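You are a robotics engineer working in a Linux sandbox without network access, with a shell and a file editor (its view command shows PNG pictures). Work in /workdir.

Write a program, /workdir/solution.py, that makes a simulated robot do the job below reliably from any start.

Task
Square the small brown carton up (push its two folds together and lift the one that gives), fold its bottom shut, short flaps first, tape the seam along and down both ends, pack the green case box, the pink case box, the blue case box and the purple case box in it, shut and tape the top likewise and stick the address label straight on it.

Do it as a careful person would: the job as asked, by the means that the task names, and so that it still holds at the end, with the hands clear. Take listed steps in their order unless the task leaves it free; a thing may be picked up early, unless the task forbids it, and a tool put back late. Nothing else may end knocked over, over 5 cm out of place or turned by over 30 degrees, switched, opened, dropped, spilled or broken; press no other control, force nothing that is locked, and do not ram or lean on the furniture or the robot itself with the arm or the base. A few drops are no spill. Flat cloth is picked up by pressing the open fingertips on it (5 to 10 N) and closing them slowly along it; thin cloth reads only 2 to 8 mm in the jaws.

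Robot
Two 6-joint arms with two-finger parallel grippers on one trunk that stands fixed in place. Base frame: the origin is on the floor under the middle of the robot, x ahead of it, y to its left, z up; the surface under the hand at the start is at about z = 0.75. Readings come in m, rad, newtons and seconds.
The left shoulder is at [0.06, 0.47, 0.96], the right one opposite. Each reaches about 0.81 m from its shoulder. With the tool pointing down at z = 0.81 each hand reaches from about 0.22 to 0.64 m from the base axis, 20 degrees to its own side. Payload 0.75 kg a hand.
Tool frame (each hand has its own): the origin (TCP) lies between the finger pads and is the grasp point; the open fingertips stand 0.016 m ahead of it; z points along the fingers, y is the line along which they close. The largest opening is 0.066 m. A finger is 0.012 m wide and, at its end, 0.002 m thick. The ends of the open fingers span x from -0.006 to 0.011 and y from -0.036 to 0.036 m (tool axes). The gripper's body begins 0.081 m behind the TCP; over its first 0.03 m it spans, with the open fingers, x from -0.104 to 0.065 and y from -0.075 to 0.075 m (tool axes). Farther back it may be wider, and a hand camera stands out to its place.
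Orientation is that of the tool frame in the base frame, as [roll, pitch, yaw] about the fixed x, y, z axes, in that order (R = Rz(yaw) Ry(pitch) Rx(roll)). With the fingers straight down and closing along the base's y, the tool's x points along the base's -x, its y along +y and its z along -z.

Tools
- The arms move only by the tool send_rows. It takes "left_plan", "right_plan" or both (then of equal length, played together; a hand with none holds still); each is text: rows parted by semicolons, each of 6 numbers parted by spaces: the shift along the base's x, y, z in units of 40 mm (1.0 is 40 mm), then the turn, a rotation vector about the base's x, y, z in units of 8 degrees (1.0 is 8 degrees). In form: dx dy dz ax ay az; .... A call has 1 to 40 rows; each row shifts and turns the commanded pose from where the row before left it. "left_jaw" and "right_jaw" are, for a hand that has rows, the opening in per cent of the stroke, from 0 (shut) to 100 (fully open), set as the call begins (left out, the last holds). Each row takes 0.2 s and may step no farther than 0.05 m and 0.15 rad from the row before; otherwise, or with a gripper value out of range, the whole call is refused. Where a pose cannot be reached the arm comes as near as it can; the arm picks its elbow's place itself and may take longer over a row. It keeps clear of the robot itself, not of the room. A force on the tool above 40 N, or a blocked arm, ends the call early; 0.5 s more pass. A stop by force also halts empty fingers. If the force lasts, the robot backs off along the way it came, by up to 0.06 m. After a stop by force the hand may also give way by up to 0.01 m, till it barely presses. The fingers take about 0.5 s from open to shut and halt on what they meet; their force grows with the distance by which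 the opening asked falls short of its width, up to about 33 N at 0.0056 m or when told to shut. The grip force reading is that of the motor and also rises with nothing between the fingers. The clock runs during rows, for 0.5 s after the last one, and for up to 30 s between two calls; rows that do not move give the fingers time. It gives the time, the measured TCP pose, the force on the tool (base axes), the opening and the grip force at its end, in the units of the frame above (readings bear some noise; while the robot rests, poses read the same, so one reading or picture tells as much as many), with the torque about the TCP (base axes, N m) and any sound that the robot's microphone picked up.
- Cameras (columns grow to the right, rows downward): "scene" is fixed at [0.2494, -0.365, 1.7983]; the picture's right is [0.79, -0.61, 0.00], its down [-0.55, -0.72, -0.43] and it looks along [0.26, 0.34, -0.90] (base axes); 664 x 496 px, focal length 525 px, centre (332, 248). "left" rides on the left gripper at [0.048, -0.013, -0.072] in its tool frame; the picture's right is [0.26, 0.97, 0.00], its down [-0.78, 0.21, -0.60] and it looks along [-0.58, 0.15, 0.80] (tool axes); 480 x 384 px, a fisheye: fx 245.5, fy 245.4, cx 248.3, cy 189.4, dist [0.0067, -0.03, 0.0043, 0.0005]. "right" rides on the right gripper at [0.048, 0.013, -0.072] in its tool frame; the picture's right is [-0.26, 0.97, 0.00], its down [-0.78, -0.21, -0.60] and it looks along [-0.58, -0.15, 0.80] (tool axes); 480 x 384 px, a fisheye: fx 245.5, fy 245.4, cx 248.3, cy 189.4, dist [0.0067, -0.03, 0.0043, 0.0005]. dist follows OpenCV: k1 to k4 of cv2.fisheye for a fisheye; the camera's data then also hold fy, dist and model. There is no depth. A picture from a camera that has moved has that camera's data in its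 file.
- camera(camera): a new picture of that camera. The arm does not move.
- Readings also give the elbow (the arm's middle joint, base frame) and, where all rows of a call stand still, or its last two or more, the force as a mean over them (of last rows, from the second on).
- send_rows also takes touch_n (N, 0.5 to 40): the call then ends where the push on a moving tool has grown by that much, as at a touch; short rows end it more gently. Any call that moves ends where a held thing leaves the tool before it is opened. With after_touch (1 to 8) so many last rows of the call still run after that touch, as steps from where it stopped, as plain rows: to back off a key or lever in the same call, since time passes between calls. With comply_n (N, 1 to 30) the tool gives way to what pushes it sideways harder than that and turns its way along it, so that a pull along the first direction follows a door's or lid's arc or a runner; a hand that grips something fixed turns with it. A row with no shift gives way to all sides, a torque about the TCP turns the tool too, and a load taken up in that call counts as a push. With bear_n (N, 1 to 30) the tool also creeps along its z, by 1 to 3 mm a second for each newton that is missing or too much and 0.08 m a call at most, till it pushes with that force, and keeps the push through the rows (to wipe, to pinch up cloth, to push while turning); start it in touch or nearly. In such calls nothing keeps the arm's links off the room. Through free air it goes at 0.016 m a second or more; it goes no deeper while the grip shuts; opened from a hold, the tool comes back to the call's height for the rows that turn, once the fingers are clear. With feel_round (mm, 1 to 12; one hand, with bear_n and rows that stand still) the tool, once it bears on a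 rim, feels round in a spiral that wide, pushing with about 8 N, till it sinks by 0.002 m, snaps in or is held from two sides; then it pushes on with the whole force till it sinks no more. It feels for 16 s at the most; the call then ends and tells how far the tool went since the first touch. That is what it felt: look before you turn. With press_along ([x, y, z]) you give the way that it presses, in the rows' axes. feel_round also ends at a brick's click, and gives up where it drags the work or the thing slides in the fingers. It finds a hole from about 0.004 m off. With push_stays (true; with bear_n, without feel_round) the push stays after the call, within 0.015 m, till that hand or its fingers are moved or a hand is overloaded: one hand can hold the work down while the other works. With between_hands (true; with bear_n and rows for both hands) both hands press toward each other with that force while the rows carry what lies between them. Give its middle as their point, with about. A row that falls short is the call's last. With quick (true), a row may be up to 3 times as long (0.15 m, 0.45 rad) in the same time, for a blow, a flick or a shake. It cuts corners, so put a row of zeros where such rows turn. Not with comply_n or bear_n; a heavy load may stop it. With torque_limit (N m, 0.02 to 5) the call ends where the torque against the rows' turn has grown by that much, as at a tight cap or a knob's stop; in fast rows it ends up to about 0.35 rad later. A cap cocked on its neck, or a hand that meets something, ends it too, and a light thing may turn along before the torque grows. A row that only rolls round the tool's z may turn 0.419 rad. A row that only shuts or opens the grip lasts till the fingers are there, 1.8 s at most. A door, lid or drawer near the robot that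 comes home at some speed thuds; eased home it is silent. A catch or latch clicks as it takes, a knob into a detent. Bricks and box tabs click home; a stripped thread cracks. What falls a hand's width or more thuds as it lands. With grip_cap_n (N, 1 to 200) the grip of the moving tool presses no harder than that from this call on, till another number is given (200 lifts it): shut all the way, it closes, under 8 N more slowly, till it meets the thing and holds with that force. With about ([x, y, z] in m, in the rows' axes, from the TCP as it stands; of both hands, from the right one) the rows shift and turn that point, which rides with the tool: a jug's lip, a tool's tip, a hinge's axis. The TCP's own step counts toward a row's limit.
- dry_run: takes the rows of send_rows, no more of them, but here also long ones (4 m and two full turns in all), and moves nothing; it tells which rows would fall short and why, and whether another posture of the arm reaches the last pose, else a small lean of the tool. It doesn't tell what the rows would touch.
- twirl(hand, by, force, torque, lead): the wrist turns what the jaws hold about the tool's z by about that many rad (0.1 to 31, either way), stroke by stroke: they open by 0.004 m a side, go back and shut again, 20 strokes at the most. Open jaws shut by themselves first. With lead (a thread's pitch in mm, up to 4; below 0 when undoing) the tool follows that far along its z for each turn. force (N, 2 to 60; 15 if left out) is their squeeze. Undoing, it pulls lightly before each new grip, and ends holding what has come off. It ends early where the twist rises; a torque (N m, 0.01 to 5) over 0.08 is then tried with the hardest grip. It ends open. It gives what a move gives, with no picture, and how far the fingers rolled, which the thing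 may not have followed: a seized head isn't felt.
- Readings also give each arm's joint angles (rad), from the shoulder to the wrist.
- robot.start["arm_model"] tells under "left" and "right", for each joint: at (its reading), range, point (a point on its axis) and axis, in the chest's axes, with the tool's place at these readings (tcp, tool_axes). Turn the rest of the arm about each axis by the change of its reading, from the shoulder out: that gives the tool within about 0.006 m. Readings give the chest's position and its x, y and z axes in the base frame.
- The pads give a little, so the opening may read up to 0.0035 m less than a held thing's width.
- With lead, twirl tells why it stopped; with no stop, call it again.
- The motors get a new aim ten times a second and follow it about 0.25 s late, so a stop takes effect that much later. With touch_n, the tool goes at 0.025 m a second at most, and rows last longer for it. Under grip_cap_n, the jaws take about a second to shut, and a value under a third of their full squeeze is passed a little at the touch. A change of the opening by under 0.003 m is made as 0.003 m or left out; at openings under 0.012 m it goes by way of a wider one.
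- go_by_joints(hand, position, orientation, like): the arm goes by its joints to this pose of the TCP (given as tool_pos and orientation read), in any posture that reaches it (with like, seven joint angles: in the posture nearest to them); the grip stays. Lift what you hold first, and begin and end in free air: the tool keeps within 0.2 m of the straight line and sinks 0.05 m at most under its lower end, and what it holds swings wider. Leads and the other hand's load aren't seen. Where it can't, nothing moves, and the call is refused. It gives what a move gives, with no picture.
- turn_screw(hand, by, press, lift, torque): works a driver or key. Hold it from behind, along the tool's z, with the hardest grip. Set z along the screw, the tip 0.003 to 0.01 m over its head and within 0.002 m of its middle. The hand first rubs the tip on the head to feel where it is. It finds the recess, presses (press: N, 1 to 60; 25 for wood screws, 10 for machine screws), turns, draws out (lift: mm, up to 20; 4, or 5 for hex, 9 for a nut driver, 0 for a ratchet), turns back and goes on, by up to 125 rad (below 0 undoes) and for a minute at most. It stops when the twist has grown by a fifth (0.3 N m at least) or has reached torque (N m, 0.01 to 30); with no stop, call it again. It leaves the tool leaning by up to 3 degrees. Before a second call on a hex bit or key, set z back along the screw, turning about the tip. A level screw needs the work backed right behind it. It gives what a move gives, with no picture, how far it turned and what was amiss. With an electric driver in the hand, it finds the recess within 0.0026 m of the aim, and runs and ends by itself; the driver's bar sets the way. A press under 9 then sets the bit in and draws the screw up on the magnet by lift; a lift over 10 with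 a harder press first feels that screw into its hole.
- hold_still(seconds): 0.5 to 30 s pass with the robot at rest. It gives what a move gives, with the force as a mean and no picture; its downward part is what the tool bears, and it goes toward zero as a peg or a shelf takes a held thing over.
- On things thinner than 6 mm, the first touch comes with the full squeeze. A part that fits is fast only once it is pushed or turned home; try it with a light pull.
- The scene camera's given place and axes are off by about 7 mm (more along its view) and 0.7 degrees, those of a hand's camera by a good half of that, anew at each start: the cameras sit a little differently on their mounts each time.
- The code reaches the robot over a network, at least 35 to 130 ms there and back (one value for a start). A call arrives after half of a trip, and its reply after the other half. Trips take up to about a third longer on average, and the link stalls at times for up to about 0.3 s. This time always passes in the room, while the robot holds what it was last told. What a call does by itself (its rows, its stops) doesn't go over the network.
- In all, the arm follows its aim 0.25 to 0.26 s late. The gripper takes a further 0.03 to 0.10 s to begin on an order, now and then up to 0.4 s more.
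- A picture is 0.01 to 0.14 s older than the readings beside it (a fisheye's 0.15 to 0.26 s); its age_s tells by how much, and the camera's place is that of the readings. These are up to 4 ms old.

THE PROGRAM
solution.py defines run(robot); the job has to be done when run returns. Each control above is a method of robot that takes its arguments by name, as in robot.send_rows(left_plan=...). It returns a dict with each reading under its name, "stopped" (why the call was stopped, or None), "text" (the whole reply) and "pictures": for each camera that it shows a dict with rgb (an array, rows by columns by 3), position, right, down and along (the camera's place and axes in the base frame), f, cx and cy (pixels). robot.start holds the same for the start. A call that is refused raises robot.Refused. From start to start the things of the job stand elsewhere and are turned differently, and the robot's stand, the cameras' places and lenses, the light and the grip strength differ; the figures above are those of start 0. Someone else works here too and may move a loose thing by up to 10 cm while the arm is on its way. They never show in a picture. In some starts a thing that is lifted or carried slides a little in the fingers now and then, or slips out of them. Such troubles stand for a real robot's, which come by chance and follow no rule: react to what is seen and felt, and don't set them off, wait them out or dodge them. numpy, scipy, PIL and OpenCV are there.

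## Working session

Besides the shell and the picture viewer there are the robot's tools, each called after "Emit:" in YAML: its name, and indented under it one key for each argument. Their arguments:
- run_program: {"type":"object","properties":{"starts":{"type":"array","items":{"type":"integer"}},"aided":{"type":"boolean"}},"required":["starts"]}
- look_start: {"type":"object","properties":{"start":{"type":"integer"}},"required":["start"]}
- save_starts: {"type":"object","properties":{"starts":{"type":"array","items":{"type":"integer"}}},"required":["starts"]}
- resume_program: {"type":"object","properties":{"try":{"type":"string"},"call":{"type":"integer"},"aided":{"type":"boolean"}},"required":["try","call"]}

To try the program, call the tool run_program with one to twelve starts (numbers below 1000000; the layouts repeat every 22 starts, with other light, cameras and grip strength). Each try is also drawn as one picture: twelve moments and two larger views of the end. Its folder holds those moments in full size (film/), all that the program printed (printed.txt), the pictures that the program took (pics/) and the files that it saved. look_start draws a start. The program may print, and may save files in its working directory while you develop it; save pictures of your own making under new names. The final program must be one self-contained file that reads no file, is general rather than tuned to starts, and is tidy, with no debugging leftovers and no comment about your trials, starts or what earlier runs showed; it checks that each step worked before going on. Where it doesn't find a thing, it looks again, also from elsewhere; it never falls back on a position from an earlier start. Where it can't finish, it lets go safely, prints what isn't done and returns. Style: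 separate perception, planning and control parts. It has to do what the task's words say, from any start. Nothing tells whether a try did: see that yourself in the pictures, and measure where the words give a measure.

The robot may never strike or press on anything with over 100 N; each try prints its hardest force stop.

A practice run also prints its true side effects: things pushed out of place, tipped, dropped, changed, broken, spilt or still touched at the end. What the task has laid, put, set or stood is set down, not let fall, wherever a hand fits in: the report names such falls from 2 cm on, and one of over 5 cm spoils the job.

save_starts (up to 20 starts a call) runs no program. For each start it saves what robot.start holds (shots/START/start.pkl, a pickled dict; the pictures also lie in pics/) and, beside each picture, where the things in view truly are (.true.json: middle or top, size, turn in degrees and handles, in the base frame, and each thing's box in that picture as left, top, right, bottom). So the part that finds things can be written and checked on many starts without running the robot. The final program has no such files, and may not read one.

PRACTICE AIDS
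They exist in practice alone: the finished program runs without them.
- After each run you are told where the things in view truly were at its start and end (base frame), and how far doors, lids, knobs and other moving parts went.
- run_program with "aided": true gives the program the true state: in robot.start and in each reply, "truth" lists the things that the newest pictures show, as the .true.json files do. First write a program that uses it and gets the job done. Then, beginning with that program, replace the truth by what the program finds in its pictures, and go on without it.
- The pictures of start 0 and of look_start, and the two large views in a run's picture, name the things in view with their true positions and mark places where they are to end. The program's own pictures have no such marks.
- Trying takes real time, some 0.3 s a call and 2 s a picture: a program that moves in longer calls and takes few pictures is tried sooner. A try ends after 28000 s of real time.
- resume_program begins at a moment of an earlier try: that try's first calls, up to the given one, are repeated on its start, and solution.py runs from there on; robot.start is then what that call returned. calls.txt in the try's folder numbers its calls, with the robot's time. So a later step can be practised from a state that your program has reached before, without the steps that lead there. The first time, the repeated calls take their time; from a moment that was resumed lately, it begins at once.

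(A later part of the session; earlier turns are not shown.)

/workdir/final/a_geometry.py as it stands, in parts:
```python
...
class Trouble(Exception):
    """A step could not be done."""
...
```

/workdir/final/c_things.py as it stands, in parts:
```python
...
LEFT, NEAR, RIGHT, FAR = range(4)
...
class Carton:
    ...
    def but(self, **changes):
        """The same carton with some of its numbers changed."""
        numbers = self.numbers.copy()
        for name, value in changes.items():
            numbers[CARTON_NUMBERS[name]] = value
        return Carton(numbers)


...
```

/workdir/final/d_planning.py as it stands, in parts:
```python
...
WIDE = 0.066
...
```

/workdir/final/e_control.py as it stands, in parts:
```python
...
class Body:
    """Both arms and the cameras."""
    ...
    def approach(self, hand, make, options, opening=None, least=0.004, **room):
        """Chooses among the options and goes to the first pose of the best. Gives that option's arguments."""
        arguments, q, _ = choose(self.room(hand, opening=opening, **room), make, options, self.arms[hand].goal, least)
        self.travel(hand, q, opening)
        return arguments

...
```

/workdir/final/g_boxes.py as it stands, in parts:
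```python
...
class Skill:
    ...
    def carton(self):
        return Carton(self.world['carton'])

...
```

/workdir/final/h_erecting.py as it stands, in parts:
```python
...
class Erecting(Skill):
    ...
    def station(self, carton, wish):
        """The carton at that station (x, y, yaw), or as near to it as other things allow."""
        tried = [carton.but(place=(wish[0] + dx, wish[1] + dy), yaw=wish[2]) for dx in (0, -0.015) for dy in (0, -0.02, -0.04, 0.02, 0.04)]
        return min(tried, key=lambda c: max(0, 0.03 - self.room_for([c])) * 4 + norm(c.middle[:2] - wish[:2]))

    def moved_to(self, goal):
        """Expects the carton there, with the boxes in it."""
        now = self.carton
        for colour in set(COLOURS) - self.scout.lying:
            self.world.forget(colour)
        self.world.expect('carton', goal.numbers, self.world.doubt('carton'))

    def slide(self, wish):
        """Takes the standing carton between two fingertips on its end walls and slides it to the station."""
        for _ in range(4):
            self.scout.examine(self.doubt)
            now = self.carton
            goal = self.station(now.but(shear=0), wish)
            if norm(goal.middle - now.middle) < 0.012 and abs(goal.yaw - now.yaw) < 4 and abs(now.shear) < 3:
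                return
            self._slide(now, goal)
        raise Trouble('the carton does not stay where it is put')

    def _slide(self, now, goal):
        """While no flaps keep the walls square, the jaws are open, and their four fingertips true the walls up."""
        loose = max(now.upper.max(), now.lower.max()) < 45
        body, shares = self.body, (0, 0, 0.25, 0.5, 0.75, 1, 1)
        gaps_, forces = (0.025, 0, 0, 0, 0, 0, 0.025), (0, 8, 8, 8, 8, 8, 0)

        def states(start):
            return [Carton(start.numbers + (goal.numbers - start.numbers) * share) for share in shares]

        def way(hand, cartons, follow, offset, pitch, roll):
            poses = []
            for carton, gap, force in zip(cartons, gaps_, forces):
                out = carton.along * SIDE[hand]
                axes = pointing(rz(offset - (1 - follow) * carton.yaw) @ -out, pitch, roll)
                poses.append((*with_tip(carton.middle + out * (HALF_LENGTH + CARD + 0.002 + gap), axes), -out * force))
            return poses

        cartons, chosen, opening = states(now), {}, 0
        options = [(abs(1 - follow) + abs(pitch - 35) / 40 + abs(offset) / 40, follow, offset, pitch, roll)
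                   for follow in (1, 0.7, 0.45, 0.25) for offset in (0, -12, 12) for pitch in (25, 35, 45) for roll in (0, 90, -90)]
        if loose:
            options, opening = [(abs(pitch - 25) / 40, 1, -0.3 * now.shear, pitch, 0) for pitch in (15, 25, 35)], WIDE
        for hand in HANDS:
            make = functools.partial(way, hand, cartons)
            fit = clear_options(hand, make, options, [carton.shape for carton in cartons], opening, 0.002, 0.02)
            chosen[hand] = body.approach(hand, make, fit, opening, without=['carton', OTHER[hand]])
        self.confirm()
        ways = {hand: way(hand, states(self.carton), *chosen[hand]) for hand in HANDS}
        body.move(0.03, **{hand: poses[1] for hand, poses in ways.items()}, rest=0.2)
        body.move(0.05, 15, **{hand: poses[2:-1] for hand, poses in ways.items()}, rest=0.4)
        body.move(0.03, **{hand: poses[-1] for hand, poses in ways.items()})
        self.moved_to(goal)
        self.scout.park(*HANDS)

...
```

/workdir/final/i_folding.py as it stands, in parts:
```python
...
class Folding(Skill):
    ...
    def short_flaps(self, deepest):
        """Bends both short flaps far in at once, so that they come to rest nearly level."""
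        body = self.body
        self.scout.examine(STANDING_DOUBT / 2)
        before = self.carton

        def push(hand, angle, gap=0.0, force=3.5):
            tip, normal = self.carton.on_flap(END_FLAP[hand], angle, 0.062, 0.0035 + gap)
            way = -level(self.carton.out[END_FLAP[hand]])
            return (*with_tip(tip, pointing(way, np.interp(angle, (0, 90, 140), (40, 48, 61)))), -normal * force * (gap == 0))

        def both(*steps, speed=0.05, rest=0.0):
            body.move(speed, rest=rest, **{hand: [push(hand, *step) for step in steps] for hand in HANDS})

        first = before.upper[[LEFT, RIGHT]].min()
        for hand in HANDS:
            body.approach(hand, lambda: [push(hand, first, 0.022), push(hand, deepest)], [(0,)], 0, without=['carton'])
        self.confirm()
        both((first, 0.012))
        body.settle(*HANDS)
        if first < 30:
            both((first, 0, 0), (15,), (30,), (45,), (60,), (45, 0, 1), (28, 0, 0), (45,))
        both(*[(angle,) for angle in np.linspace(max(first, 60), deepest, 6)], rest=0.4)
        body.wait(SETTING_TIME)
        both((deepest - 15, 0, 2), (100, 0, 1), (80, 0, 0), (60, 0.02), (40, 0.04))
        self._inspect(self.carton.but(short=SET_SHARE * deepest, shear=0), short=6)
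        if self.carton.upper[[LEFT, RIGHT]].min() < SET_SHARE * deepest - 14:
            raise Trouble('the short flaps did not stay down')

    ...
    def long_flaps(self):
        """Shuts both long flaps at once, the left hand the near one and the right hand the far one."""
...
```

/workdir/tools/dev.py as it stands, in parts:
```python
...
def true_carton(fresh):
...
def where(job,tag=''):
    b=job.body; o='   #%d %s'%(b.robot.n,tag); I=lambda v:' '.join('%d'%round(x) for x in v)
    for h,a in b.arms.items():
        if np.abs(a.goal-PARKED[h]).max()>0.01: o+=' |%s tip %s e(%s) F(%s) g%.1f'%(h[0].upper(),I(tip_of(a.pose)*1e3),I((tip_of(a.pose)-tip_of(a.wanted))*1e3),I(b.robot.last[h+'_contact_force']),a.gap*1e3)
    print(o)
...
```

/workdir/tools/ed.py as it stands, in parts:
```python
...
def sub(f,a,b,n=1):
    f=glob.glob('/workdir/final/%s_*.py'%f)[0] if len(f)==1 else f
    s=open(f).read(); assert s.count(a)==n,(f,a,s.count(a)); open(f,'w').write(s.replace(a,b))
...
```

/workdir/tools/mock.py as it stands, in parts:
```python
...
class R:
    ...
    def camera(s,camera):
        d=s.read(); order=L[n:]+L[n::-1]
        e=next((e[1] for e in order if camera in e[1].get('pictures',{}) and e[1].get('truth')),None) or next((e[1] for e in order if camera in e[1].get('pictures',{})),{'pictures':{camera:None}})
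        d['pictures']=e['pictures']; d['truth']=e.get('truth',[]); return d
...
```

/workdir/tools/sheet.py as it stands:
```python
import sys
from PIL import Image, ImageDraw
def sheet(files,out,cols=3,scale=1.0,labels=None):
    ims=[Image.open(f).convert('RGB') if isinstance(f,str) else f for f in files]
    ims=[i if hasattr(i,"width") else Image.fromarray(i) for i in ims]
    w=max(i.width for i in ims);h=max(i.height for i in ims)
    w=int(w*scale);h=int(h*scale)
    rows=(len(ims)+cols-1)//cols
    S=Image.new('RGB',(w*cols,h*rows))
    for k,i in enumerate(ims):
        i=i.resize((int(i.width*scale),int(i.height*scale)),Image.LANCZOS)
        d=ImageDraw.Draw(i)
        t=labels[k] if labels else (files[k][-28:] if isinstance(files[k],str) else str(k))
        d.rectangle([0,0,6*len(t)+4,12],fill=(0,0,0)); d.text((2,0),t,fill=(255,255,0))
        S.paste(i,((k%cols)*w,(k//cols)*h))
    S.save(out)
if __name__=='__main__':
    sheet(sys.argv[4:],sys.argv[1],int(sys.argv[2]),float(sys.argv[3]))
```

```bash
cd /workdir; cat build.py; cat tools/F.py; sed -n 1,200p final/b_vision.py | head -c 12000
```

```text
#!/usr/bin/env python3
"""build.py [final] | [from=RUNNO:step] [until=step] [trace=a,b] [truths=1] [looks=1] [extra=file]"""
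import sys,glob,pickle,re
src=''.join(open(f).read() for f in sorted(glob.glob('/workdir/final/[a-y]_*.py')))
if sys.argv[1:]!=['final']:
    D=dict(a.split('=') for a in sys.argv[1:])
    for k in D:
        if D[k].isdigit(): D[k]=int(D[k])
    if 'trace' in D: D['trace']=D['trace'].split(',')
    if 'from' in D:
        no,step=D.pop('from').split(':'); d=glob.glob('/workdir/runs/%s*'%(no if '_' in no else no.zfill(3)))
        d=[x for x in d if x.endswith(no)] if '_' in no else d; assert len(d)==1,d
        D['resume']=d[0]+'/ck_%s.pkl'%step
        print('resume',d[0].split('/')[-1],re.search(r'== %s #(\d+)'%step.replace('_',' '),open(d[0]+'/printed.txt').read()).group(1))
    src+='\nDEV=%r\n'%D+open('/workdir/tools/dev.py').read()
    if 'extra' in D: src+=open(D['extra']).read()
open('/workdir/solution.py','w').write(src)
import sys,json,pickle,glob,os,time
sys.path.insert(0,'/workdir/tools')
for f in sorted(glob.glob('/workdir/final/[a-y]_*.py')): exec(compile(open(f).read(),f,'exec'))
from PIL import Image
from sheet import sheet
np.set_printoptions(precision=4,suppress=True,linewidth=170)
def loadpic(path):
    d=json.load(open(path[:-4]+'.json')); d['rgb']=np.asarray(Image.open(path).convert('RGB')); return d
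def truth(s):
    T={}
    for k in (s%22,s%22+22,s):
      for c in ['scene','left','right']:
        f=f'/workdir/shots/{k}/pics/000_{c}.true.json'
        if os.path.exists(f):
          for t in json.load(open(f))['things']: T[t['name']]=t
    return T
def true_numbers(T):
    o={}; t=T['small brown carton inside']; c=np.array(t['top'])+rz(t['yaw']+90)@[0.045,-0.085,0]; o['carton']=np.array([c[0],c[1],0,t['yaw']+90,-90,-88]+[0]*8)
    for c in COLOURS:
        t=T.get(c+' case box')
        if t: o[c]=np.array([*t['centre'],t['yaw'],0,0])
    t=T.get('address label')
    if t: o['feeder']=np.array([*(np.array(t['centre'])+rz(t['yaw']+90)@[.026,0,0])[:2],TABLE,t['yaw']+90,0,0])
    t=T.get('red tape gun')
    if t: o['gun']=np.array([*(np.array(t['centre'])+rz(t['yaw'])@[.1415,-.0505,0]),t['yaw'],0,0])
    return o
def overlay(view,shape,fix=None,scale=2,img=None,sp=0.006):
    fix=view.fix if fix is None else fix
    if img is None: img=cv2.resize(view.rgb,None,fx=scale,fy=scale,interpolation=cv2.INTER_CUBIC)
    e=Edges(view,shape,fix,sp); uv=(view.project(e.points(shape),fix)+0.5)*scale-0.5
    for p,o in zip(uv,e.outline): cv2.circle(img,tuple(np.round(p*8).astype(int)),9,(255,0,0) if o else (0,255,255),-1,cv2.LINE_AA,3)
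    return img
def whole(w): return Shape.joined([w.shape(n) for n in w.things])
def errs(w,N):
    return ' '.join('%s(%s)'%(n[:3],'-' if n not in w else '?' if n not in N else '%.0f %.0f %.1f'%(*(w[n]-N[n])[:2]*1e3,wrap(w[n][3]-N[n][3],180 if n in COLOURS else 360))) for n in BUILD)
def lookat(run,n):
    d=glob.glob('/workdir/runs/%s*'%run)[0]; W,given,fix,cam,rd=pickle.load(open('%s/look%03d.pkl'%(d,n),'rb')); w=World(); w.__dict__=W
    best=None
    for f in glob.glob(d+'/pics/*%s.json'%cam):
        k=int(os.path.basename(f)[:3]); 
        im=cv2.imread(f[:-5]+'.png'); e=np.abs(im[::4,::4].astype(int)-cv2.imread('%s/look%03d.jpg'%(d,n))[::4,::4]).mean()
        if best is None or e<best[0]: best=(e,f)
    return w,w.view(cam,loadpic(best[1][:-5]+'.png'),rd.get(cam)),rd
# ======================================================================================
# Perception: pictures, and edge models fitted to them
# ======================================================================================

# Hues as (log red/green, log blue/green) under white light.
HUES = {'card': (0.20, -0.275), 'tape': (0.40, -0.80), 'red': (0.95, -0.06), 'green': (-0.65, -0.39),
        'pink': (0.37, 0.21), 'blue': (-0.36, 0.64), 'purple': (0.40, 0.73)}


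def ramp(x, low, high):
    return np.clip((x - low) / (high - low), 0, 1)


class View:
    """A picture with its lens and the camera's pose; `fix` (a turn and a shift) corrects that pose."""

    def __init__(self, picture, pose, white=None):
        self.rgb = np.asarray(picture['rgb'])
        self.given, self.fix = pose, np.zeros(6)
        self.focal = np.array([picture['f'], picture.get('fy', picture['f'])])
        self.middle = np.array([picture['cx'], picture['cy']]) - 0.5
        self.lens = np.array(picture['dist'], float) if picture.get('model') == 'fisheye' else None
        self.colour = cv2.GaussianBlur(self.rgb.astype(np.float32), (0, 0), 0.7) + 4
        self.white, bright = self._white(white)
        self.hue = np.log(self.colour[..., ::2] / self.colour[..., 1:2]) - self.white
        self.light = self.colour.mean(2) / bright
        self.maps = {}

    def _white(self, white):
        """The hue of white (found among the lightest pixels unless it is given), and its brightness."""
        c = self.colour[::4, ::4].reshape(-1, 3)
        c = c[c.max(1) < 257]
        hue, dimmest = np.log(c[:, ::2] / c[:, 1:2]), c.min(1)
        if white is None:
            white = np.median(hue[dimmest >= np.percentile(dimmest, 94)], 0)
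        grey = (np.linalg.norm(hue - white, axis=1) < 0.1) & (dimmest > 0.5 * np.percentile(dimmest, 97))
        return white, np.percentile(c[grey].mean(1), 75) if grey.sum() > 50 else 190.0

    def like(self, stuff):
        """For each pixel, from 0 to 1, how much it looks like that stuff."""
        if stuff not in self.maps:
            grey = 1 - ramp(np.linalg.norm(self.hue, axis=2), 0.16, 0.28)
            if stuff == 'dark':
                m = np.maximum(grey * (1 - ramp(self.light, 0.38, 0.50)), 1 - ramp(self.light, 0.10, 0.16))
            elif stuff == 'slate':
                m = grey * (1 - ramp(self.light, 0.55, 0.72))
            elif stuff == 'white':
                m = grey * ramp(self.light, 0.60, 0.85)
            else:
                size = norm(HUES[stuff])
                a, b = unit(HUES[stuff])
                along = self.hue[..., 0] * a + self.hue[..., 1] * b
                across = np.abs(self.hue[..., 0] * b - self.hue[..., 1] * a) / np.maximum(along, 0.1)
                least = 0.62 if stuff == 'tape' else 0.45
                m = (ramp(along / size, least, least + 0.25) * (1 - ramp(across, 0.26, 0.42))
                     * ramp(self.light, 0.10, 0.18))
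            self.maps[stuff] = m.astype(np.float32)
        return self.maps[stuff]

    def pose(self, fix=None):
        fix = self.fix if fix is None else fix
        return self.given[0] + fix[3:], turn(fix[:3]) @ self.given[1]

    def _bend(self, angle):
        k, a2 = self.lens, angle * angle
        return 1 + a2 * (k[0] + a2 * (k[1] + a2 * (k[2] + a2 * k[3])))

    def project(self, points, fix=None):
        place, axes = self.pose(fix)
        P = (np.asarray(points, float) - place) @ axes
        if self.lens is None:
            return P[..., :2] / np.maximum(P[..., 2:], 1e-6) * self.focal + self.middle
        r = np.maximum(np.hypot(P[..., 0], P[..., 1]), 1e-9)
        angle = np.minimum(np.arctan2(r, P[..., 2]), 1.7)
        return P[..., :2] * (angle * self._bend(angle) / r)[..., None] * self.focal + self.middle

    def rays(self, pixels, fix=None):
        m = (np.asarray(pixels, float) - self.middle) / self.focal
        r = np.maximum(np.hypot(m[..., 0], m[..., 1]), 1e-9)
        angle = np.arctan(r) if self.lens is None else r
        if self.lens is not None:
            for _ in range(8):
                angle = np.minimum(r / self._bend(angle), 1.7)
        d = np.concatenate([m * (np.sin(angle) / r)[..., None], np.cos(angle)[..., None]], -1)
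        return d @ self.pose(fix)[1].T

    def on_level(self, pixels, height):
        place, d = self.pose()[0], self.rays(pixels)
        return place + d * ((height - place[2]) / np.minimum(d[..., 2], -1e-3))[..., None]

    def shows(self, pixels, margin=4):
        rows, columns = self.light.shape
        inside = ((pixels > margin) & (pixels < [columns - 1 - margin, rows - 1 - margin])).all(-1)
        if self.lens is None:
            return inside
        return inside & (np.linalg.norm(pixels - self.middle, axis=-1) < 0.98 * self.focal[0])

    @staticmethod
    def read(image, pixels):
        """The image's values at the pixels, between them where need be."""
        flat = np.asarray(pixels, np.float32).reshape(-1, 2)
        grid = np.resize(flat, (len(flat) // 1024 + 1, 1024, 2))
        values = cv2.remap(image, grid, None, cv2.INTER_LINEAR).reshape((-1,) + image.shape[2:])
        return values[:len(flat)].reshape(np.shape(pixels)[:-1] + image.shape[2:])


class Shape:
    """Flat panels, each a corner and two sides at right angles, with its stuff and thickness."""

    def __init__(self, panels, stuff, thick):
        self.panels, self.stuff, self.thick = np.asarray(panels, float), list(stuff), np.asarray(thick, float)
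        normals = np.cross(self.panels[:, 1], self.panels[:, 2])
        self.normals = normals / np.linalg.norm(normals, axis=1, keepdims=True)

    @classmethod
    def joined(cls, shapes):
        return cls(np.concatenate([s.panels for s in shapes]), sum((s.stuff for s in shapes), []),
                   np.concatenate([s.thick for s in shapes]))

    @classmethod
    def block(cls, middle, size, stuff='', axes=np.eye(3)):
        sides = axes.T * np.array(size)[:, None]
        corner = np.array(middle) - sides.sum(0) / 2
        return cls([(corner + sides[k] * end, sides[k - 1], sides[k - 2]) for k in range(3) for end in (0, 1)],
                   [stuff] * 6, [0] * 6)

    @classmethod
    def drum(cls, middle, radius, height, stuff, sides=14):
        """A cylinder about z, as a prism whose ends are each a fan of strips."""
        panels, half, radius = [], math.pi / sides * radius, radius * 0.993
        for k in range(sides):
            out, round_ = rz(360 * k / sides)[:, :2].T
            corner = np.array(middle) + out * radius - round_ * half - Z * height / 2
            panels.append((corner, 2 * half * round_, height * Z))
            if k < sides / 2:
                panels += [(corner + end * height * Z, 2 * half * round_, -2 * radius * out) for end in (0, 1)]
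        return cls(panels, [stuff] * len(panels), [0] * len(panels))

    def placed(self, place, axes):
        panels = self.panels @ axes.T
        panels[:, 0] += place
        return Shape(panels, self.stuff, self.thick)

    def points(self, panel, where):
        p = self.panels[panel]
        return p[:, 0] + p[:, 1] * where[:, :1] + p[:, 2] * where[:, 1:]

    def cast(self, origin, rays):
        """For each ray the distance to the first panel that it meets, and which that is (-1: none)."""
        corner = self.panels[:, 0] - origin
        slope = rays @ self.normals.T
        far = (corner * self.normals).sum(1) / np.where(np.abs(slope) < 1e-9, 1e-9, slope)
        hit = far > 0
        for side in (self.panels[:, 1], self.panels[:, 2]):
            share = (far * (rays @ side.T) - (corner * side).sum(1)) / (side * side).sum(1)
            hit &= (share >= 0) & (share <= 1)
        far = np.where(hit, far, np.inf)
        return far.min(1), np.where(hit.any(1), far.argmin(1), -1)

    def distance(self, points):
        """How far each point is from the nearest panel."""
        corner, square = self.panels[:, 0], 0.0
        for side in (self.panels[:, 1], self.panels[:, 2]):
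            length = np.linalg.norm(side, axis=1)
            along = (points @ side.T - (corner * side).sum(1)) / length
            square = square + (along - np.clip(along, 0, length)) ** 2
        square = square + (points @ self.normals.T - (corner * self.normals).sum(1)) ** 2
        return (np.sqrt(square) - self.thick / 2).min(-1)

    def rims(self, spacing):
        """Points along the panels' edges: panel, place on it, and the edge's direction there."""
        lengths = np.linalg.norm(self.panels[:, 1:], axis=2).ravel()
        counts = np.maximum(1, np.round(lengths / spacing)).astype(int)
        side = np.repeat(np.arange(len(counts)), counts)
        share = (np.arange(len(side)) - np.repeat(np.cumsum(counts) - counts, counts) + 0.5) / counts[side]
        side, share, end = np.tile(side, 2), np.tile(share, 2), np.repeat([0.0, 1.0], len(side))
        where = np.where(side[:, None] % 2, np.column_stack([end, share]), np.column_stack([share, end]))
        return side // 2, where, self.panels[side // 2, 1 + side % 2] / lengths[side, None]


class Edges:
    """The edges of a shape that a view should show, with the stuff on either side of them."""

    def __init__(self, view, shape, fix, spacing=0.008):
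        place = view.pose(fix)[0]
        panel, where, along = shape.rims(spacing)
        points = shape.points(panel, where)
        far = np.linalg.norm(points - place, axis=1)
        keep = np.flatnonzero(view.shows(view.project(points, fix)))
        keep = keep[shape.cast(place, (points[keep] - place) / far[keep, None])[0] > far[keep] - 0.002]
        keep = keep[np.unique(np.round(points[keep] * 2000), axis=0, return_index=True)[1]]
        panel, where, points = panel[keep], where[keep], points[keep]
        pixels = view.project(points, fix)
        tangent = view.project(points + 0.001 * along[keep], fix) - pixels
        across = tangent[:, ::-1] * [1, -1] / np.maximum(np.linalg.norm(tangent, axis=1, keepdims=True), 1e-9)
        rays = [view.rays(pixels + s * across, fix) for s in (-0.7, 0.7)]
        (far_a, a), (far_b, b) = [shape.cast(place, r) for r in rays]
        stuff = np.array(shape.stuff + [''])
        bent = np.abs((shape.normals[a] * shape.normals[b]).sum(1)) < 0.85
        apart = np.abs(np.minimum(far_a, 9) - np.minimum(far_b, 9)) > 0.015
```

```bash
cd /workdir; cat tools/dev.py; cat tools/ed.py; cat tools/mock2.py | head -70
```

```text
# ---------------- development hooks ----------------
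import pickle as _pk, os as _os, glob as _gl, traceback as _tb, time as _tm, io as _io
np.set_printoptions(precision=3,suppress=True,linewidth=200)
class _Proxy:
    def __init__(s,r,n): s.r=r; s.n=n; s.start=r.start; s.Refused=r.Refused; s.truth={}; s.fresh=[]; s.last=r.start; s.pics=0
    def __getattr__(s,k):
        f=getattr(s.r,k)
        def call(**a):
            s.n+=1; r=f(**a)
            if 'time_s' in r: s.last=r
            if r.get('truth') is not None and k=='camera':
                t=r['truth']; s.fresh=t['things'] if isinstance(t,dict) else t; s.truth.update({x['name']:x for x in s.fresh})
            if r.get('stopped'): print('  #%d STOP %s'%(s.n,str(r['stopped'])[:90]))
            if r.get('heard') and DEV.get('heard',1): print('  #%d heard %s'%(s.n,r['heard']))
            return r
        return call
class _P(_pk.Pickler):
    def persistent_id(s,o):
        if isinstance(o,_Proxy): return 'robot'
        if isinstance(o,View): return 'none'
        if isinstance(o,type) and globals().get(o.__name__) is o: return 'class '+o.__name__
class _U(_pk.Unpickler):
    def persistent_load(s,k): return s.robot if k=='robot' else None if k=='none' else globals()[k[6:]]
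def true_carton(fresh):
    T={t['name'][19:]:t for t in fresh if 'carton' in t['name']}; A=[];B=[]
    for n,t in T.items():
        if n.endswith('flap') and 'pivot' in t:
            s,e=n.split()[:2]; e=1 if e=='top' else -1
            A.append({'front':(0,-.085,.0505*e),'back':(0,.085,.0505*e),'left':(.12,0,.047*e),'right':(-.12,0,.047*e)}[s]); B.append(t['pivot'])
    th=[T[k]['now'] for k in ('left wall','right wall') if k in T]+[180-T[k]['now'] for k in ('back wall',) if k in T]
    fl=lambda e:' '.join('%.0f'%T[k]['now'] if k in T else '?' for k in ['%s %s flap'%(s,e) for s in ('left','front','right','back')])
    o='th %s bot %s top %s'%(th[:1],fl('bottom'),fl('top'))
    if len(A)>2 and th:
        A=np.array(A); A[:,0]-=A[:,1]*cos(th[0]); A[:,1]*=sin(th[0]); B=np.array(B); R=Rotation.align_vectors(B-B.mean(0),A-A.mean(0))[0].as_matrix(); c=B.mean(0)-R@A.mean(0)
        o='%s yaw %.1f t %s '%(np.round(c*1e3).astype(int),math.degrees(math.atan2(-R[0,0],R[1,0])),np.round(R[:,2],2))+o
    elif '' in T: o='front %s yaw %s tilt %s '%(T['']['centre'],T['']['yaw']+90,T['']['tilt'])+(o if th else '')
    return o
def report(job,tag='',shoot=True,things=True):
    p=job.body.robot; w=job.world
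    if DEV.get('mock'): return
    if shoot: p.camera(camera='scene')
    if 'carton' in w:
        c=Carton(w['carton']); print('   %s est %s yaw %.1f roll %.0f sh %.1f up %s'%(tag,np.round(c.middle*1e3).astype(int),c.yaw,c.roll,c.shear,np.round(c.upper).astype(int)))
    if p.fresh:
        print('   %s tru %s'%(tag,true_carton(p.fresh)))
        T={t['name']:t for t in p.fresh}; o=[]
        for n in COLOURS:
            t=T.get(n+' case box')
            if t and n in w: e=w[n][:3]-t['centre']; o.append('%s %.0f %.0f %.0f'%(n[:2],*e[:2]*1e3,wrap(w[n][3]-t['yaw'],180)))
        if things and o: print('   box err',' | '.join(o))
def where(job,tag=''):
    b=job.body; o='   #%d %s'%(b.robot.n,tag); I=lambda v:' '.join('%d'%round(x) for x in v)
    for h,a in b.arms.items():
        if np.abs(a.goal-PARKED[h]).max()>0.01: o+=' |%s tip %s e(%s) F(%s) g%.1f'%(h[0].upper(),I(tip_of(a.pose)*1e3),I((tip_of(a.pose)-tip_of(a.wanted))*1e3),I(b.robot.last[h+'_contact_force']),a.gap*1e3)
    print(o)
def _wrap_moves(job):
    if not DEV.get('trace'): return
    for fn in ('move','settle'):
        def make(f,fn):
            def g(self,*a,**k):
                import sys; fr=sys._getframe(1)
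                try: return f(self,*a,**k)
                finally:
                    if job.tracing and fr.f_code.co_name not in ('travel','look_from'):
                        where(job,'%s:%d%s'%(fr.f_code.co_name,fr.f_lineno,fn[0]*(fn!='move')))
                        if DEV.get('truths') and fn=='move' and not DEV.get('mock'):
                            self.robot.camera(camera=DEV['truths'] if DEV['truths']!=1 else 'scene'); t=true_carton(self.robot.fresh)
                            if t!=getattr(job,'_t',''): print('        ',t)
                            job._t=t
            return g
        setattr(Body,fn,make(getattr(Body,fn),fn))
def _wrap_looks(job):
    f=Scout.look
    def g(self,camera,sought=None):
        v=f(self,camera,sought)
        if DEV.get('looks') or any(x is False and (camera=='scene' or n in (sought,'carton')) for n,x in v.items()): print('   #%d look %s'%(self.body.robot.n,camera),' '.join(n[:3]+{True:'+',False:'!',None:'?'}[x] for n,x in v.items() if DEV.get('looks') or x is False))
        if DEV.get('keep',1) and self.view is not None:
            _pk.dump((self.world.__dict__,self.view.given,self.view.fix,camera,{h:a.reading for h,a in self.body.arms.items()}),open('look%03d.pkl'%self.body.robot.n,'wb'))
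            img=np.ascontiguousarray(self.view.rgb[...,::-1]); sh=Shape.joined([self.world.shape(n) for n in self.world.things]); e=Edges(self.view,sh,self.view.fix)
            if len(e.panel):
                for p in self.view.project(e.points(sh)): cv2.circle(img,tuple(np.round(p*8).astype(int)),6,(0,0,255),-1,cv2.LINE_AA,3)
            cv2.imwrite('look%03d.jpg'%self.body.robot.n,img)
        return v
    Scout.look=g
def run(robot):
    proxy=_Proxy(robot,0); job=Job(proxy); first=0
    if DEV.get('resume'):
        u=_U(open(DEV['resume'],'rb')); u.robot=proxy; n,name,state=u.load(); proxy.n=n
        fresh=job; job.world,job.body,job.scout=state['world'],state['body'],state['scout']
        for k,v in fresh.__dict__.items():
            if isinstance(v,Skill): v.__dict__.update(state[k].__dict__ if k in state else dict(body=job.body,scout=job.scout,world=job.world,arms=job.body.arms))
        first=[s[0] for s in job.steps()].index(name)+1
    for a in job.body.arms.values(): a.__dict__.setdefault('trim',np.zeros(6))
    job.tracing=False; _wrap_moves(job); _wrap_looks(job)
    for name,step in job.steps()[first:]:
        job.tracing=any(k in name for k in DEV.get('trace') or ()); t0=_tm.process_time()
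        try: (globals().get('dev_'+name.replace(' ','_')) and (lambda:globals()['dev_'+name.replace(' ','_')](job)) or (lambda:job.do(name,step)))()
        except Exception as e:
            tb=_tb.extract_tb(e.__traceback__); print('FAILED',name,'#%d'%proxy.n,repr(e),' < '.join('%s:%d'%(f.name,f.lineno) for f in tb[:1:-1][:5])); 
            if not DEV.get('mock'): where(job); report(job)
            return job
        if not DEV.get('mock'):
            job.tracing=False; report(job,things=DEV.get('boxes',0)) if DEV.get('report',1) else 0
            _P(open('ck_%s.pkl'%name.replace(' ','_'),'wb')).dump((proxy.n,name,{k:v for k,v in job.__dict__.items()}))
            print('== %s #%d t%.0f cpu%.0f'%(name,proxy.n,proxy.last['time_s'],_tm.process_time()-t0))
        if name==DEV.get('until'): break
    return job
import glob
def sub(f,a,b,n=1):
    f=glob.glob('/workdir/final/%s_*.py'%f)[0] if len(f)==1 else f
    s=open(f).read(); assert s.count(a)==n,(f,a,s.count(a)); open(f,'w').write(s.replace(a,b))
def cut(f,a,b,new):
    """replaces from a up to (not including) b"""
    f=glob.glob('/workdir/final/%s_*.py'%f)[0] if len(f)==1 else f
    s=open(f).read(); assert s.count(a)==1,(f,a,s.count(a)); i=s.index(a); j=s.index(b,i+len(a)) if b else len(s); open(f,'w').write(s[:i]+new+s[j:])
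"""mock2.py starts(a-b,c) [until] : kinematic dry run of final/"""
import sys,glob,pickle,io,contextlib,time,os
os.environ['OMP_NUM_THREADS']=os.environ['OPENBLAS_NUM_THREADS']='1'
def one(s):
    G={'__name__':'m'}; exec(open('/workdir/tools/F.py').read(),G); N=G['true_numbers'](G['truth'](s))
    src=''.join(open(f).read() for f in sorted(glob.glob('/workdir/final/[a-y]_*.py')))
    D={'mock':1,'keep':0,'until':sys.argv[2] if len(sys.argv)>2 else None,'trace':sys.argv[3].split(',') if len(sys.argv)>3 else None}
    exec(compile(src+'\nDEV=%r\n'%D+open('/workdir/tools/dev.py').read()+open('/workdir/tools/mock_hooks.py').read(),'sol','exec'),G)
    out=io.StringIO(); t=time.time()
    with contextlib.redirect_stdout(out): G['mock'](pickle.load(open('/workdir/shots/%d/start.pkl'%s,'rb')),N)
    return '%2d (%.0fs) %s'%(s,time.time()-t,out.getvalue().strip())
if __name__=='__main__':
    S=[]
    for p in sys.argv[1].split(','): a=p.split('-'); S+=range(int(a[0]),int(a[-1])+1)
    from multiprocessing import Pool
    with Pool(min(len(S),os.cpu_count())) as P:
        for o in P.imap(one,S): print(o)
```

```bash
cd /workdir; PYTHONPATH=tools python3 - <<'E'
from ed import *
sub('h',"and abs(goal.yaw - now.yaw) < 4 and abs(now.shear) < 3:","and abs(goal.yaw - now.yaw) < 4:")
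sub('h',"goal = self.station(now.but(shear=0), wish)","goal = self.station(now, wish)")
sub('h','''        """While no flaps keep the walls square, the jaws are open, and their four fingertips true the walls up."""
        loose = max(now.upper.max(), now.lower.max()) < 45
''','')
sub('h',"cartons, chosen, opening = states(now), {}, 0","cartons, chosen = states(now), {}")
sub('h','''        if loose:
            options, opening = [(abs(pitch - 25) / 40, 1, -0.3 * now.shear, pitch, 0) for pitch in (15, 25, 35)], WIDE
''','')
sub('h',"for carton in cartons], opening, 0.002, 0.02)","for carton in cartons], 0, 0.002, 0.02)")
sub('h',"body.approach(hand, make, fit, opening, without","body.approach(hand, make, fit, 0, without")
sub('h',"        now = self.carton\n        for colour in set","        for colour in set")
sub('i',"        before = self.carton\n\n        def push","\n        def push")
sub('i',"first = before.upper[[LEFT, RIGHT]].min()","first = self.carton.upper[[LEFT, RIGHT]].min()")
E
./build.py from=062:square until=b_gun trace=b\ gun
```

```text
resume 062_start1 186
```

Emit:
resume_program:
  try: "062_start1"
  call: 186
  aided: true

```text
start 1: the program ran to its end; ended at 488 s after 96 calls; force stops 0; side effects: none; picture: runs/064_start1/film.png
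truly, at the start (base frame, m): green case box middle [0.346, 0.102, 0.769], turned -41.0 degrees; small brown carton inside top [0.435, -0.085, 0.838], turned -90.0 degrees; pink case box middle [0.376, 0.24, 0.769], turned 170.0 degrees; blue case box middle [0.487, 0.139, 0.769], turned 90.0 degrees; purple case box middle [0.692, -0.273, 0.769], turned -83.0 degrees; address label middle [0.625, 0.16, 0.825], turned -90.0 degrees; small brown carton back bottom flap middle [0.386, -0.255, 0.762], turned to 0.0 degrees (shut 90.0, open 0.0); small brown carton front bottom flap middle [0.386, -0.085, 0.752], turned to 0.0 degrees (shut 90.0, open 0.0); small brown carton back wall middle [0.48, -0.255, 0.762], turned to 178.0 degrees (shut 90.0, open 0.0); small brown carton left bottom flap middle [0.39, -0.05, 0.759], turned to 0.0 degrees (shut 90.0, open 0.0); small brown carton left wall middle [0.48, -0.05, 0.759], turned to 2.0 degrees (shut 90.0, open 0.0); small brown carton back top flap middle [0.574, -0.255, 0.762], turned to 0.0 degrees (shut 90.0, open 0.0); small brown carton front top flap middle [0.574, -0.085, 0.752], turned to 0.0 degrees (shut 90.0, open 0.0); small brown carton left top flap middle [0.57, -0.05, 0.759], turned to 0.0 degrees (shut 90.0, open 0.0); red tape gun middle [0.499, -0.503, 0.779], turned 5.0 degrees; label feeder middle [0.651, 0.16, 0.787], turned -90.0 degrees
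truly, at the end (base frame, m): small brown carton middle [0.248, -0.079, 0.881], turned -98.0 degrees; green case box middle [0.414, 0.566, 0.769], turned 14.0 degrees; small brown carton inside top [0.332, -0.09, 0.929], turned -98.0 degrees; pink case box middle [0.412, 0.434, 0.769], turned 174.0 degrees; blue case box middle [0.534, 0.434, 0.769], turned 176.0 degrees; purple case box middle [0.536, 0.562, 0.769], turned -170.0 degrees; address label middle [0.625, 0.16, 0.825], turned -90.0 degrees; small brown carton right bottom flap middle [0.322, -0.169, 0.933], turned to 86.4 degrees (shut 90.0, open 0.0); small brown carton left bottom flap middle [0.342, -0.013, 0.933], turned to 87.1 degrees (shut 90.0, open 0.0); small brown carton front bottom flap middle [0.274, -0.083, 0.964], turned to 43.4 degrees (shut 90.0, open 0.0); small brown carton right wall middle [0.318, -0.212, 0.884], turned to 89.6 degrees (shut 90.0, open 0.0); small brown carton left wall middle [0.35, 0.03, 0.885], turned to 89.6 degrees (shut 90.0, open 0.0); small brown carton back bottom flap middle [0.408, -0.102, 0.98], turned to 11.5 degrees (shut 90.0, open 0.0); small brown carton back wall middle [0.419, -0.103, 0.887], turned to 90.4 degrees (shut 90.0, open 0.0); small brown carton right top flap middle [0.32, -0.211, 0.794], turned to 0.8 degrees (shut 90.0, open 0.0); small brown carton left top flap middle [0.352, 0.029, 0.795], turned to 1.3 degrees (shut 90.0, open 0.0)
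truly, parts that move: small brown carton back bottom flap turns from 90 (shut) to 0 (open) degrees: 0 at the start, -7 to 24.3 on the way, 11.5 at the end; small brown carton front bottom flap turns from 90 (shut) to 0 (open) degrees: 0 at the start, 0 to 76.8 on the way, 43.4 at the end; small brown carton back wall turns from 90 (shut) to 0 (open) degrees: 178 at the start, 45 to 178 on the way, 90.4 at the end; small brown carton left bottom flap turns from 90 (shut) to 0 (open) degrees: 0 at the start, 0 to 136.6 on the way, 87.1 at the end; small brown carton left wall turns from 90 (shut) to 0 (open) degrees: 2 at the start, 2 to 135 on the way, 89.6 at the end; small brown carton back top flap turns from 90 (shut) to 0 (open) degrees: 0 at the start, -1.8 to 1.3 on the way, -0.8 at the end; small brown carton front top flap turns from 90 (shut) to 0 (open) degrees: 0 at the start, 0 to 2.1 on the way, 0.4 at the end; small brown carton left top flap turns from 90 (shut) to 0 (open) degrees: 0 at the start, 0 to 2.8 on the way, 1.3 at the end
    est [ 393 -100  886] yaw -0.2 roll 0 sh 0.7 up [ 1 -2  0 -1]
    tru front [0.303, -0.098, 0.886] yaw 0.0 tilt 90 th [90.4] bot ? ? -0 ? top ? ? ? ?
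== stand #200 t317 cpu2
    est [ 393 -100  886] yaw -0.2 roll 0 sh 0.7 up [ 1 -2  0 -2]
    tru [390 -97 887] yaw 0.2 t [-0. -0. -1.] th [90.4] bot 0 0 -0 -0 top 0 ? -0 ?
== b middle #208 t327 cpu1
    est [394 -98 886] yaw -0.2 roll 0 sh 0.5 up [82 -3 84 -2]
    tru [391 -95 886] yaw 0.4 t [-0. -0. -1.] th [90.4] bot 83 0 84 -0 top 0 ? -0 ?
== b short #235 t383 cpu3
    est [388 -98 886] yaw 2.0 roll 0 sh -0.8 up [87 40 86 -2]
    tru [385 -95 887] yaw 2.5 t [-0. -0. -1.] th [88.9] bot 88 39 85 -0 top 0 ? -0 ?
== b fork #261 t438 cpu2
   #274 look scene car!
FAILED b long #281 Trouble('the long flaps did not stay down') long_flaps:1900 < do:2089
   #281  |L tip 257 65 1080 e(1 -2 3) F(-2 5 -3) g65.9 |R tip 256 -252 1074 e(1 2 -3) F(1 -1 5) g65.9
    est [336 -94 886] yaw -7.9 roll 0 sh -0.4 up [87 41 86 51]
    tru [334 -91 884] yaw -7.6 t [ 0.03  0.   -1.  ] th [89.6] bot 87 43 86 12 top 1 ? 1 ?
   box err gr 9 -3 -0 | pi 7 -3 -0 | bl 7 -4 -1 | pu 8 -3 -0
```

```bash
cd /workdir; cat > /tmp/x1.py <<'E'
def dev_b_long(job):
    f=job.folding; body=job.body
    om=Body.move
    def mv(self,speed=0.06,*a,**k):
        L=k.get('left')
        if isinstance(L,list) and len(L)>8 and 'right' in k:
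            for l,r in zip(k['left'],k['right']):
                om(self,speed,left=l,right=r)
                print('      axes',np.round(l[1][:,2],2),np.round(l[1][:,1],2),np.round(r[1][:,2],2),np.round(r[1][:,1],2)) if l is k['left'][0] else 0
                where(job); self.robot.camera(camera='scene'); print('     ',true_carton(self.robot.fresh))
            raise Trouble('stop')
        return om(self,speed,*a,**k)
    Body.move=mv
    f.long_flaps()
E
./build.py from=064:b_fork until=b_long extra=/tmp/x1.py
```

```text
resume 064_start1 261
```

Emit:
resume_program:
  try: "064_start1"
  call: 261
  aided: true

```text
start 1: the program ran to its end; ended at 460 s after 30 calls; force stops 0; side effects: order carton back bottom is still touched; order carton front bottom is still touched; picture: runs/065_start1/film.png
truly, at the start (base frame, m): green case box middle [0.346, 0.102, 0.769], turned -41.0 degrees; small brown carton inside top [0.435, -0.085, 0.838], turned -90.0 degrees; pink case box middle [0.376, 0.24, 0.769], turned 170.0 degrees; blue case box middle [0.487, 0.139, 0.769], turned 90.0 degrees; purple case box middle [0.692, -0.273, 0.769], turned -83.0 degrees; address label middle [0.625, 0.16, 0.825], turned -90.0 degrees; small brown carton back bottom flap middle [0.386, -0.255, 0.762], turned to 0.0 degrees (shut 90.0, open 0.0); small brown carton front bottom flap middle [0.386, -0.085, 0.752], turned to 0.0 degrees (shut 90.0, open 0.0); small brown carton back wall middle [0.48, -0.255, 0.762], turned to 178.0 degrees (shut 90.0, open 0.0); small brown carton left bottom flap middle [0.39, -0.05, 0.759], turned to 0.0 degrees (shut 90.0, open 0.0); small brown carton left wall middle [0.48, -0.05, 0.759], turned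 to 2.0 degrees (shut 90.0, open 0.0); small brown carton back top flap middle [0.574, -0.255, 0.762], turned to 0.0 degrees (shut 90.0, open 0.0); small brown carton front top flap middle [0.574, -0.085, 0.752], turned to 0.0 degrees (shut 90.0, open 0.0); small brown carton left top flap middle [0.57, -0.05, 0.759], turned to 0.0 degrees (shut 90.0, open 0.0); red tape gun middle [0.499, -0.503, 0.779], turned 5.0 degrees; label feeder middle [0.651, 0.16, 0.787], turned -90.0 degrees
truly, at the end (base frame, m): small brown carton middle [0.248, -0.08, 0.882], turned -98.0 degrees; green case box middle [0.414, 0.566, 0.769], turned 14.0 degrees; small brown carton inside top [0.332, -0.092, 0.929], turned -98.0 degrees; pink case box middle [0.412, 0.434, 0.769], turned 174.0 degrees; blue case box middle [0.534, 0.434, 0.769], turned 176.0 degrees; purple case box middle [0.536, 0.562, 0.769], turned -170.0 degrees; address label middle [0.625, 0.16, 0.825], turned -90.0 degrees; small brown carton back bottom flap middle [0.4, -0.1, 0.976], turned to 23.7 degrees (shut 90.0, open 0.0); small brown carton front bottom flap middle [0.287, -0.086, 0.945], turned to 75.3 degrees (shut 90.0, open 0.0); small brown carton left bottom flap middle [0.345, -0.013, 0.932], turned to 88.7 degrees (shut 90.0, open 0.0); small brown carton back wall middle [0.42, -0.103, 0.886], turned to 89.2 degrees (shut 90.0, open 0.0); small brown carton right bottom flap middle [0.32, -0.169, 0.931], turned to 89.1 degrees (shut 90.0, open 0.0); small brown carton left wall middle [0.352, 0.029, 0.884], turned to 90.8 degrees (shut 90.0, open 0.0); small brown carton right wall middle [0.316, -0.212, 0.884], turned to 90.8 degrees (shut 90.0, open 0.0); small brown carton back top flap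 middle [0.425, -0.104, 0.793], turned to -4.5 degrees (shut 90.0, open 0.0); small brown carton left top flap middle [0.354, 0.027, 0.794], turned to 2.3 degrees (shut 90.0, open 0.0)
truly, parts that move: small brown carton back bottom flap turns from 90 (shut) to 0 (open) degrees: 0 at the start, -7 to 23.7 on the way, 23.7 at the end; small brown carton front bottom flap turns from 90 (shut) to 0 (open) degrees: 0 at the start, 0 to 75.3 on the way, 75.3 at the end; small brown carton back wall turns from 90 (shut) to 0 (open) degrees: 178 at the start, 88.3 to 178 on the way, 89.2 at the end; small brown carton left bottom flap turns from 90 (shut) to 0 (open) degrees: 0 at the start, 0 to 136.6 on the way, 88.7 at the end; small brown carton left wall turns from 90 (shut) to 0 (open) degrees: 2 at the start, 2 to 91.7 on the way, 90.8 at the end; small brown carton back top flap turns from 90 (shut) to 0 (open) degrees: 0 at the start, -4.5 to 1.3 on the way, -4.5 at the end; small brown carton front top flap turns from 90 (shut) to 0 (open) degrees: 0 at the start, 0 to 0 on the way, 0 at the end; small brown carton left top flap turns from 90 (shut) to 0 (open) degrees: 0 at the start, 0 to 3.5 on the way, 2.3 at the end
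0.56  0.49]
   #269  |L tip 330 -94 986 e(-5 -2 -1) F(-6 10 0) g0.0 |R tip 484 -104 998 e(2 -2 2) F(15 6 3) g0.0
      [376 -95 886] yaw 1.5 t [ 0.  0. -1.] th [88.9] bot 88 39 85 2 top 0 ? ? -0
   #271  |L tip 336 -93 982 e(0 0 -5) F(-1 -3 5) g0.0 |R tip 469 -104 999 e(-1 -1 3) F(12 4 1) g0.0
      [372 -94 887] yaw 0.6 t [ 0.01  0.   -1.  ] th [89.0] bot 88 50 86 8 top 0 ? ? -0
   #273  |L tip 337 -92 981 e(1 1 -6) F(-1 -2 5) g0.0 |R tip 460 -103 997 e(1 -1 2) F(14 6 4) g0.0
      [367 -93 884] yaw -0.4 t [ 0.03  0.   -1.  ] th [89.1] bot 88 52 87 8 top 0 ? ? -0
   #275  |L tip 337 -92 981 e(1 1 -6) F(-1 -1 4) g0.0 |R tip 451 -103 995 e(2 0 3) F(12 4 4) g0.0
      [366 -93 884] yaw -0.9 t [ 0.03  0.   -1.  ] th [89.1] bot 88 53 87 13 top 1 ? ? -0
   #277  |L tip 336 -92 980 e(1 1 -7) F(-2 -2 3) g0.0 |R tip 440 -104 992 e(0 -1 5) F(14 6 4) g0.0
      [365 -93 884] yaw -1.4 t [ 0.03  0.   -1.  ] th [89.1] bot 88 53 87 20 top 1 ? ? -0
   #279  |L tip 340 -93 972 e(-4 -1 -9) F(-9 10 1) g0.0 |R tip 436 -106 988 e(4 -3 7) F(14 6 6) g0.0
      [360 -94 884] yaw -3.0 t [ 0.03  0.   -1.  ] th [89.3] bot 88 62 88 21 top 2 ? ? -0
   #281  |L tip 347 -95 966 e(-4 -3 -7) F(-9 11 1) g0.0 |R tip 429 -109 976 e(5 -5 4) F(14 4 5) g0.0
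      [349 -95 884] yaw -7.5 t [ 0.03  0.   -1.  ] th [90.4] bot 89 72 89 19 top 3 ? ? -1
   #283  |L tip 356 -93 959 e(-1 -1 -5) F(1 -4 7) g0.0 |R tip 423 -107 973 e(4 -2 9) F(13 4 9) g0.0
      [341 -92 884] yaw -8.5 t [ 0.03  0.   -1.  ] th [90.6] bot 88 70 89 19 top 4 ? ? -2
   #285  |L tip 360 -92 947 e(-1 0 -7) F(2 -4 7) g0.0 |R tip 419 -106 966 e(4 -2 12) F(9 2 8) g0.0
      [335 -92 884] yaw -6.9 t [ 0.04  0.   -1.  ] th [89.8] bot 89 74 89 22 top 2 ? ? -1
   #287  |L tip 361 -92 946 e(-1 -1 2) F(-3 2 11) g0.0 |R tip 419 -105 962 e(6 -1 18) F(8 0 25) g0.0
      [334 -91 884] yaw -8.3 t [ 0.03 -0.   -1.  ] th [90.8] bot 89 75 89 24 top 2 ? ? -4
   #289  |L tip 362 -92 946 e(-1 -1 2) F(-2 0 16) g0.0 |R tip 419 -105 962 e(6 -1 18) F(6 -2 34) g0.0
      [334 -91 884] yaw -8.4 t [ 0.03 -0.   -1.  ] th [90.8] bot 89 75 89 24 top 2 ? ? -4
FAILED b long #290 Trouble('stop') mv:2216 < both:1883 < long_flaps:1895 < dev_b_long:2219
   #290  |L tip 362 -92 946 e(-1 -1 2) F(-2 0 16) g0.0 |R tip 419 -105 962 e(6 -1 18) F(6 -2 34) g0.0
    est [388 -98 886] yaw 2.0 roll 0 sh -0.8 up [87 40 86 -2]
    tru [334 -91 884] yaw -8.4 t [ 0.03 -0.   -1.  ] th [90.8] bot 89 75 89 24 top 2 ? ? -4
   box err gr 8 -3 -0 | pi 7 -3 -0 | bl 7 -4 -1 | pu 8 -4 -0
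```

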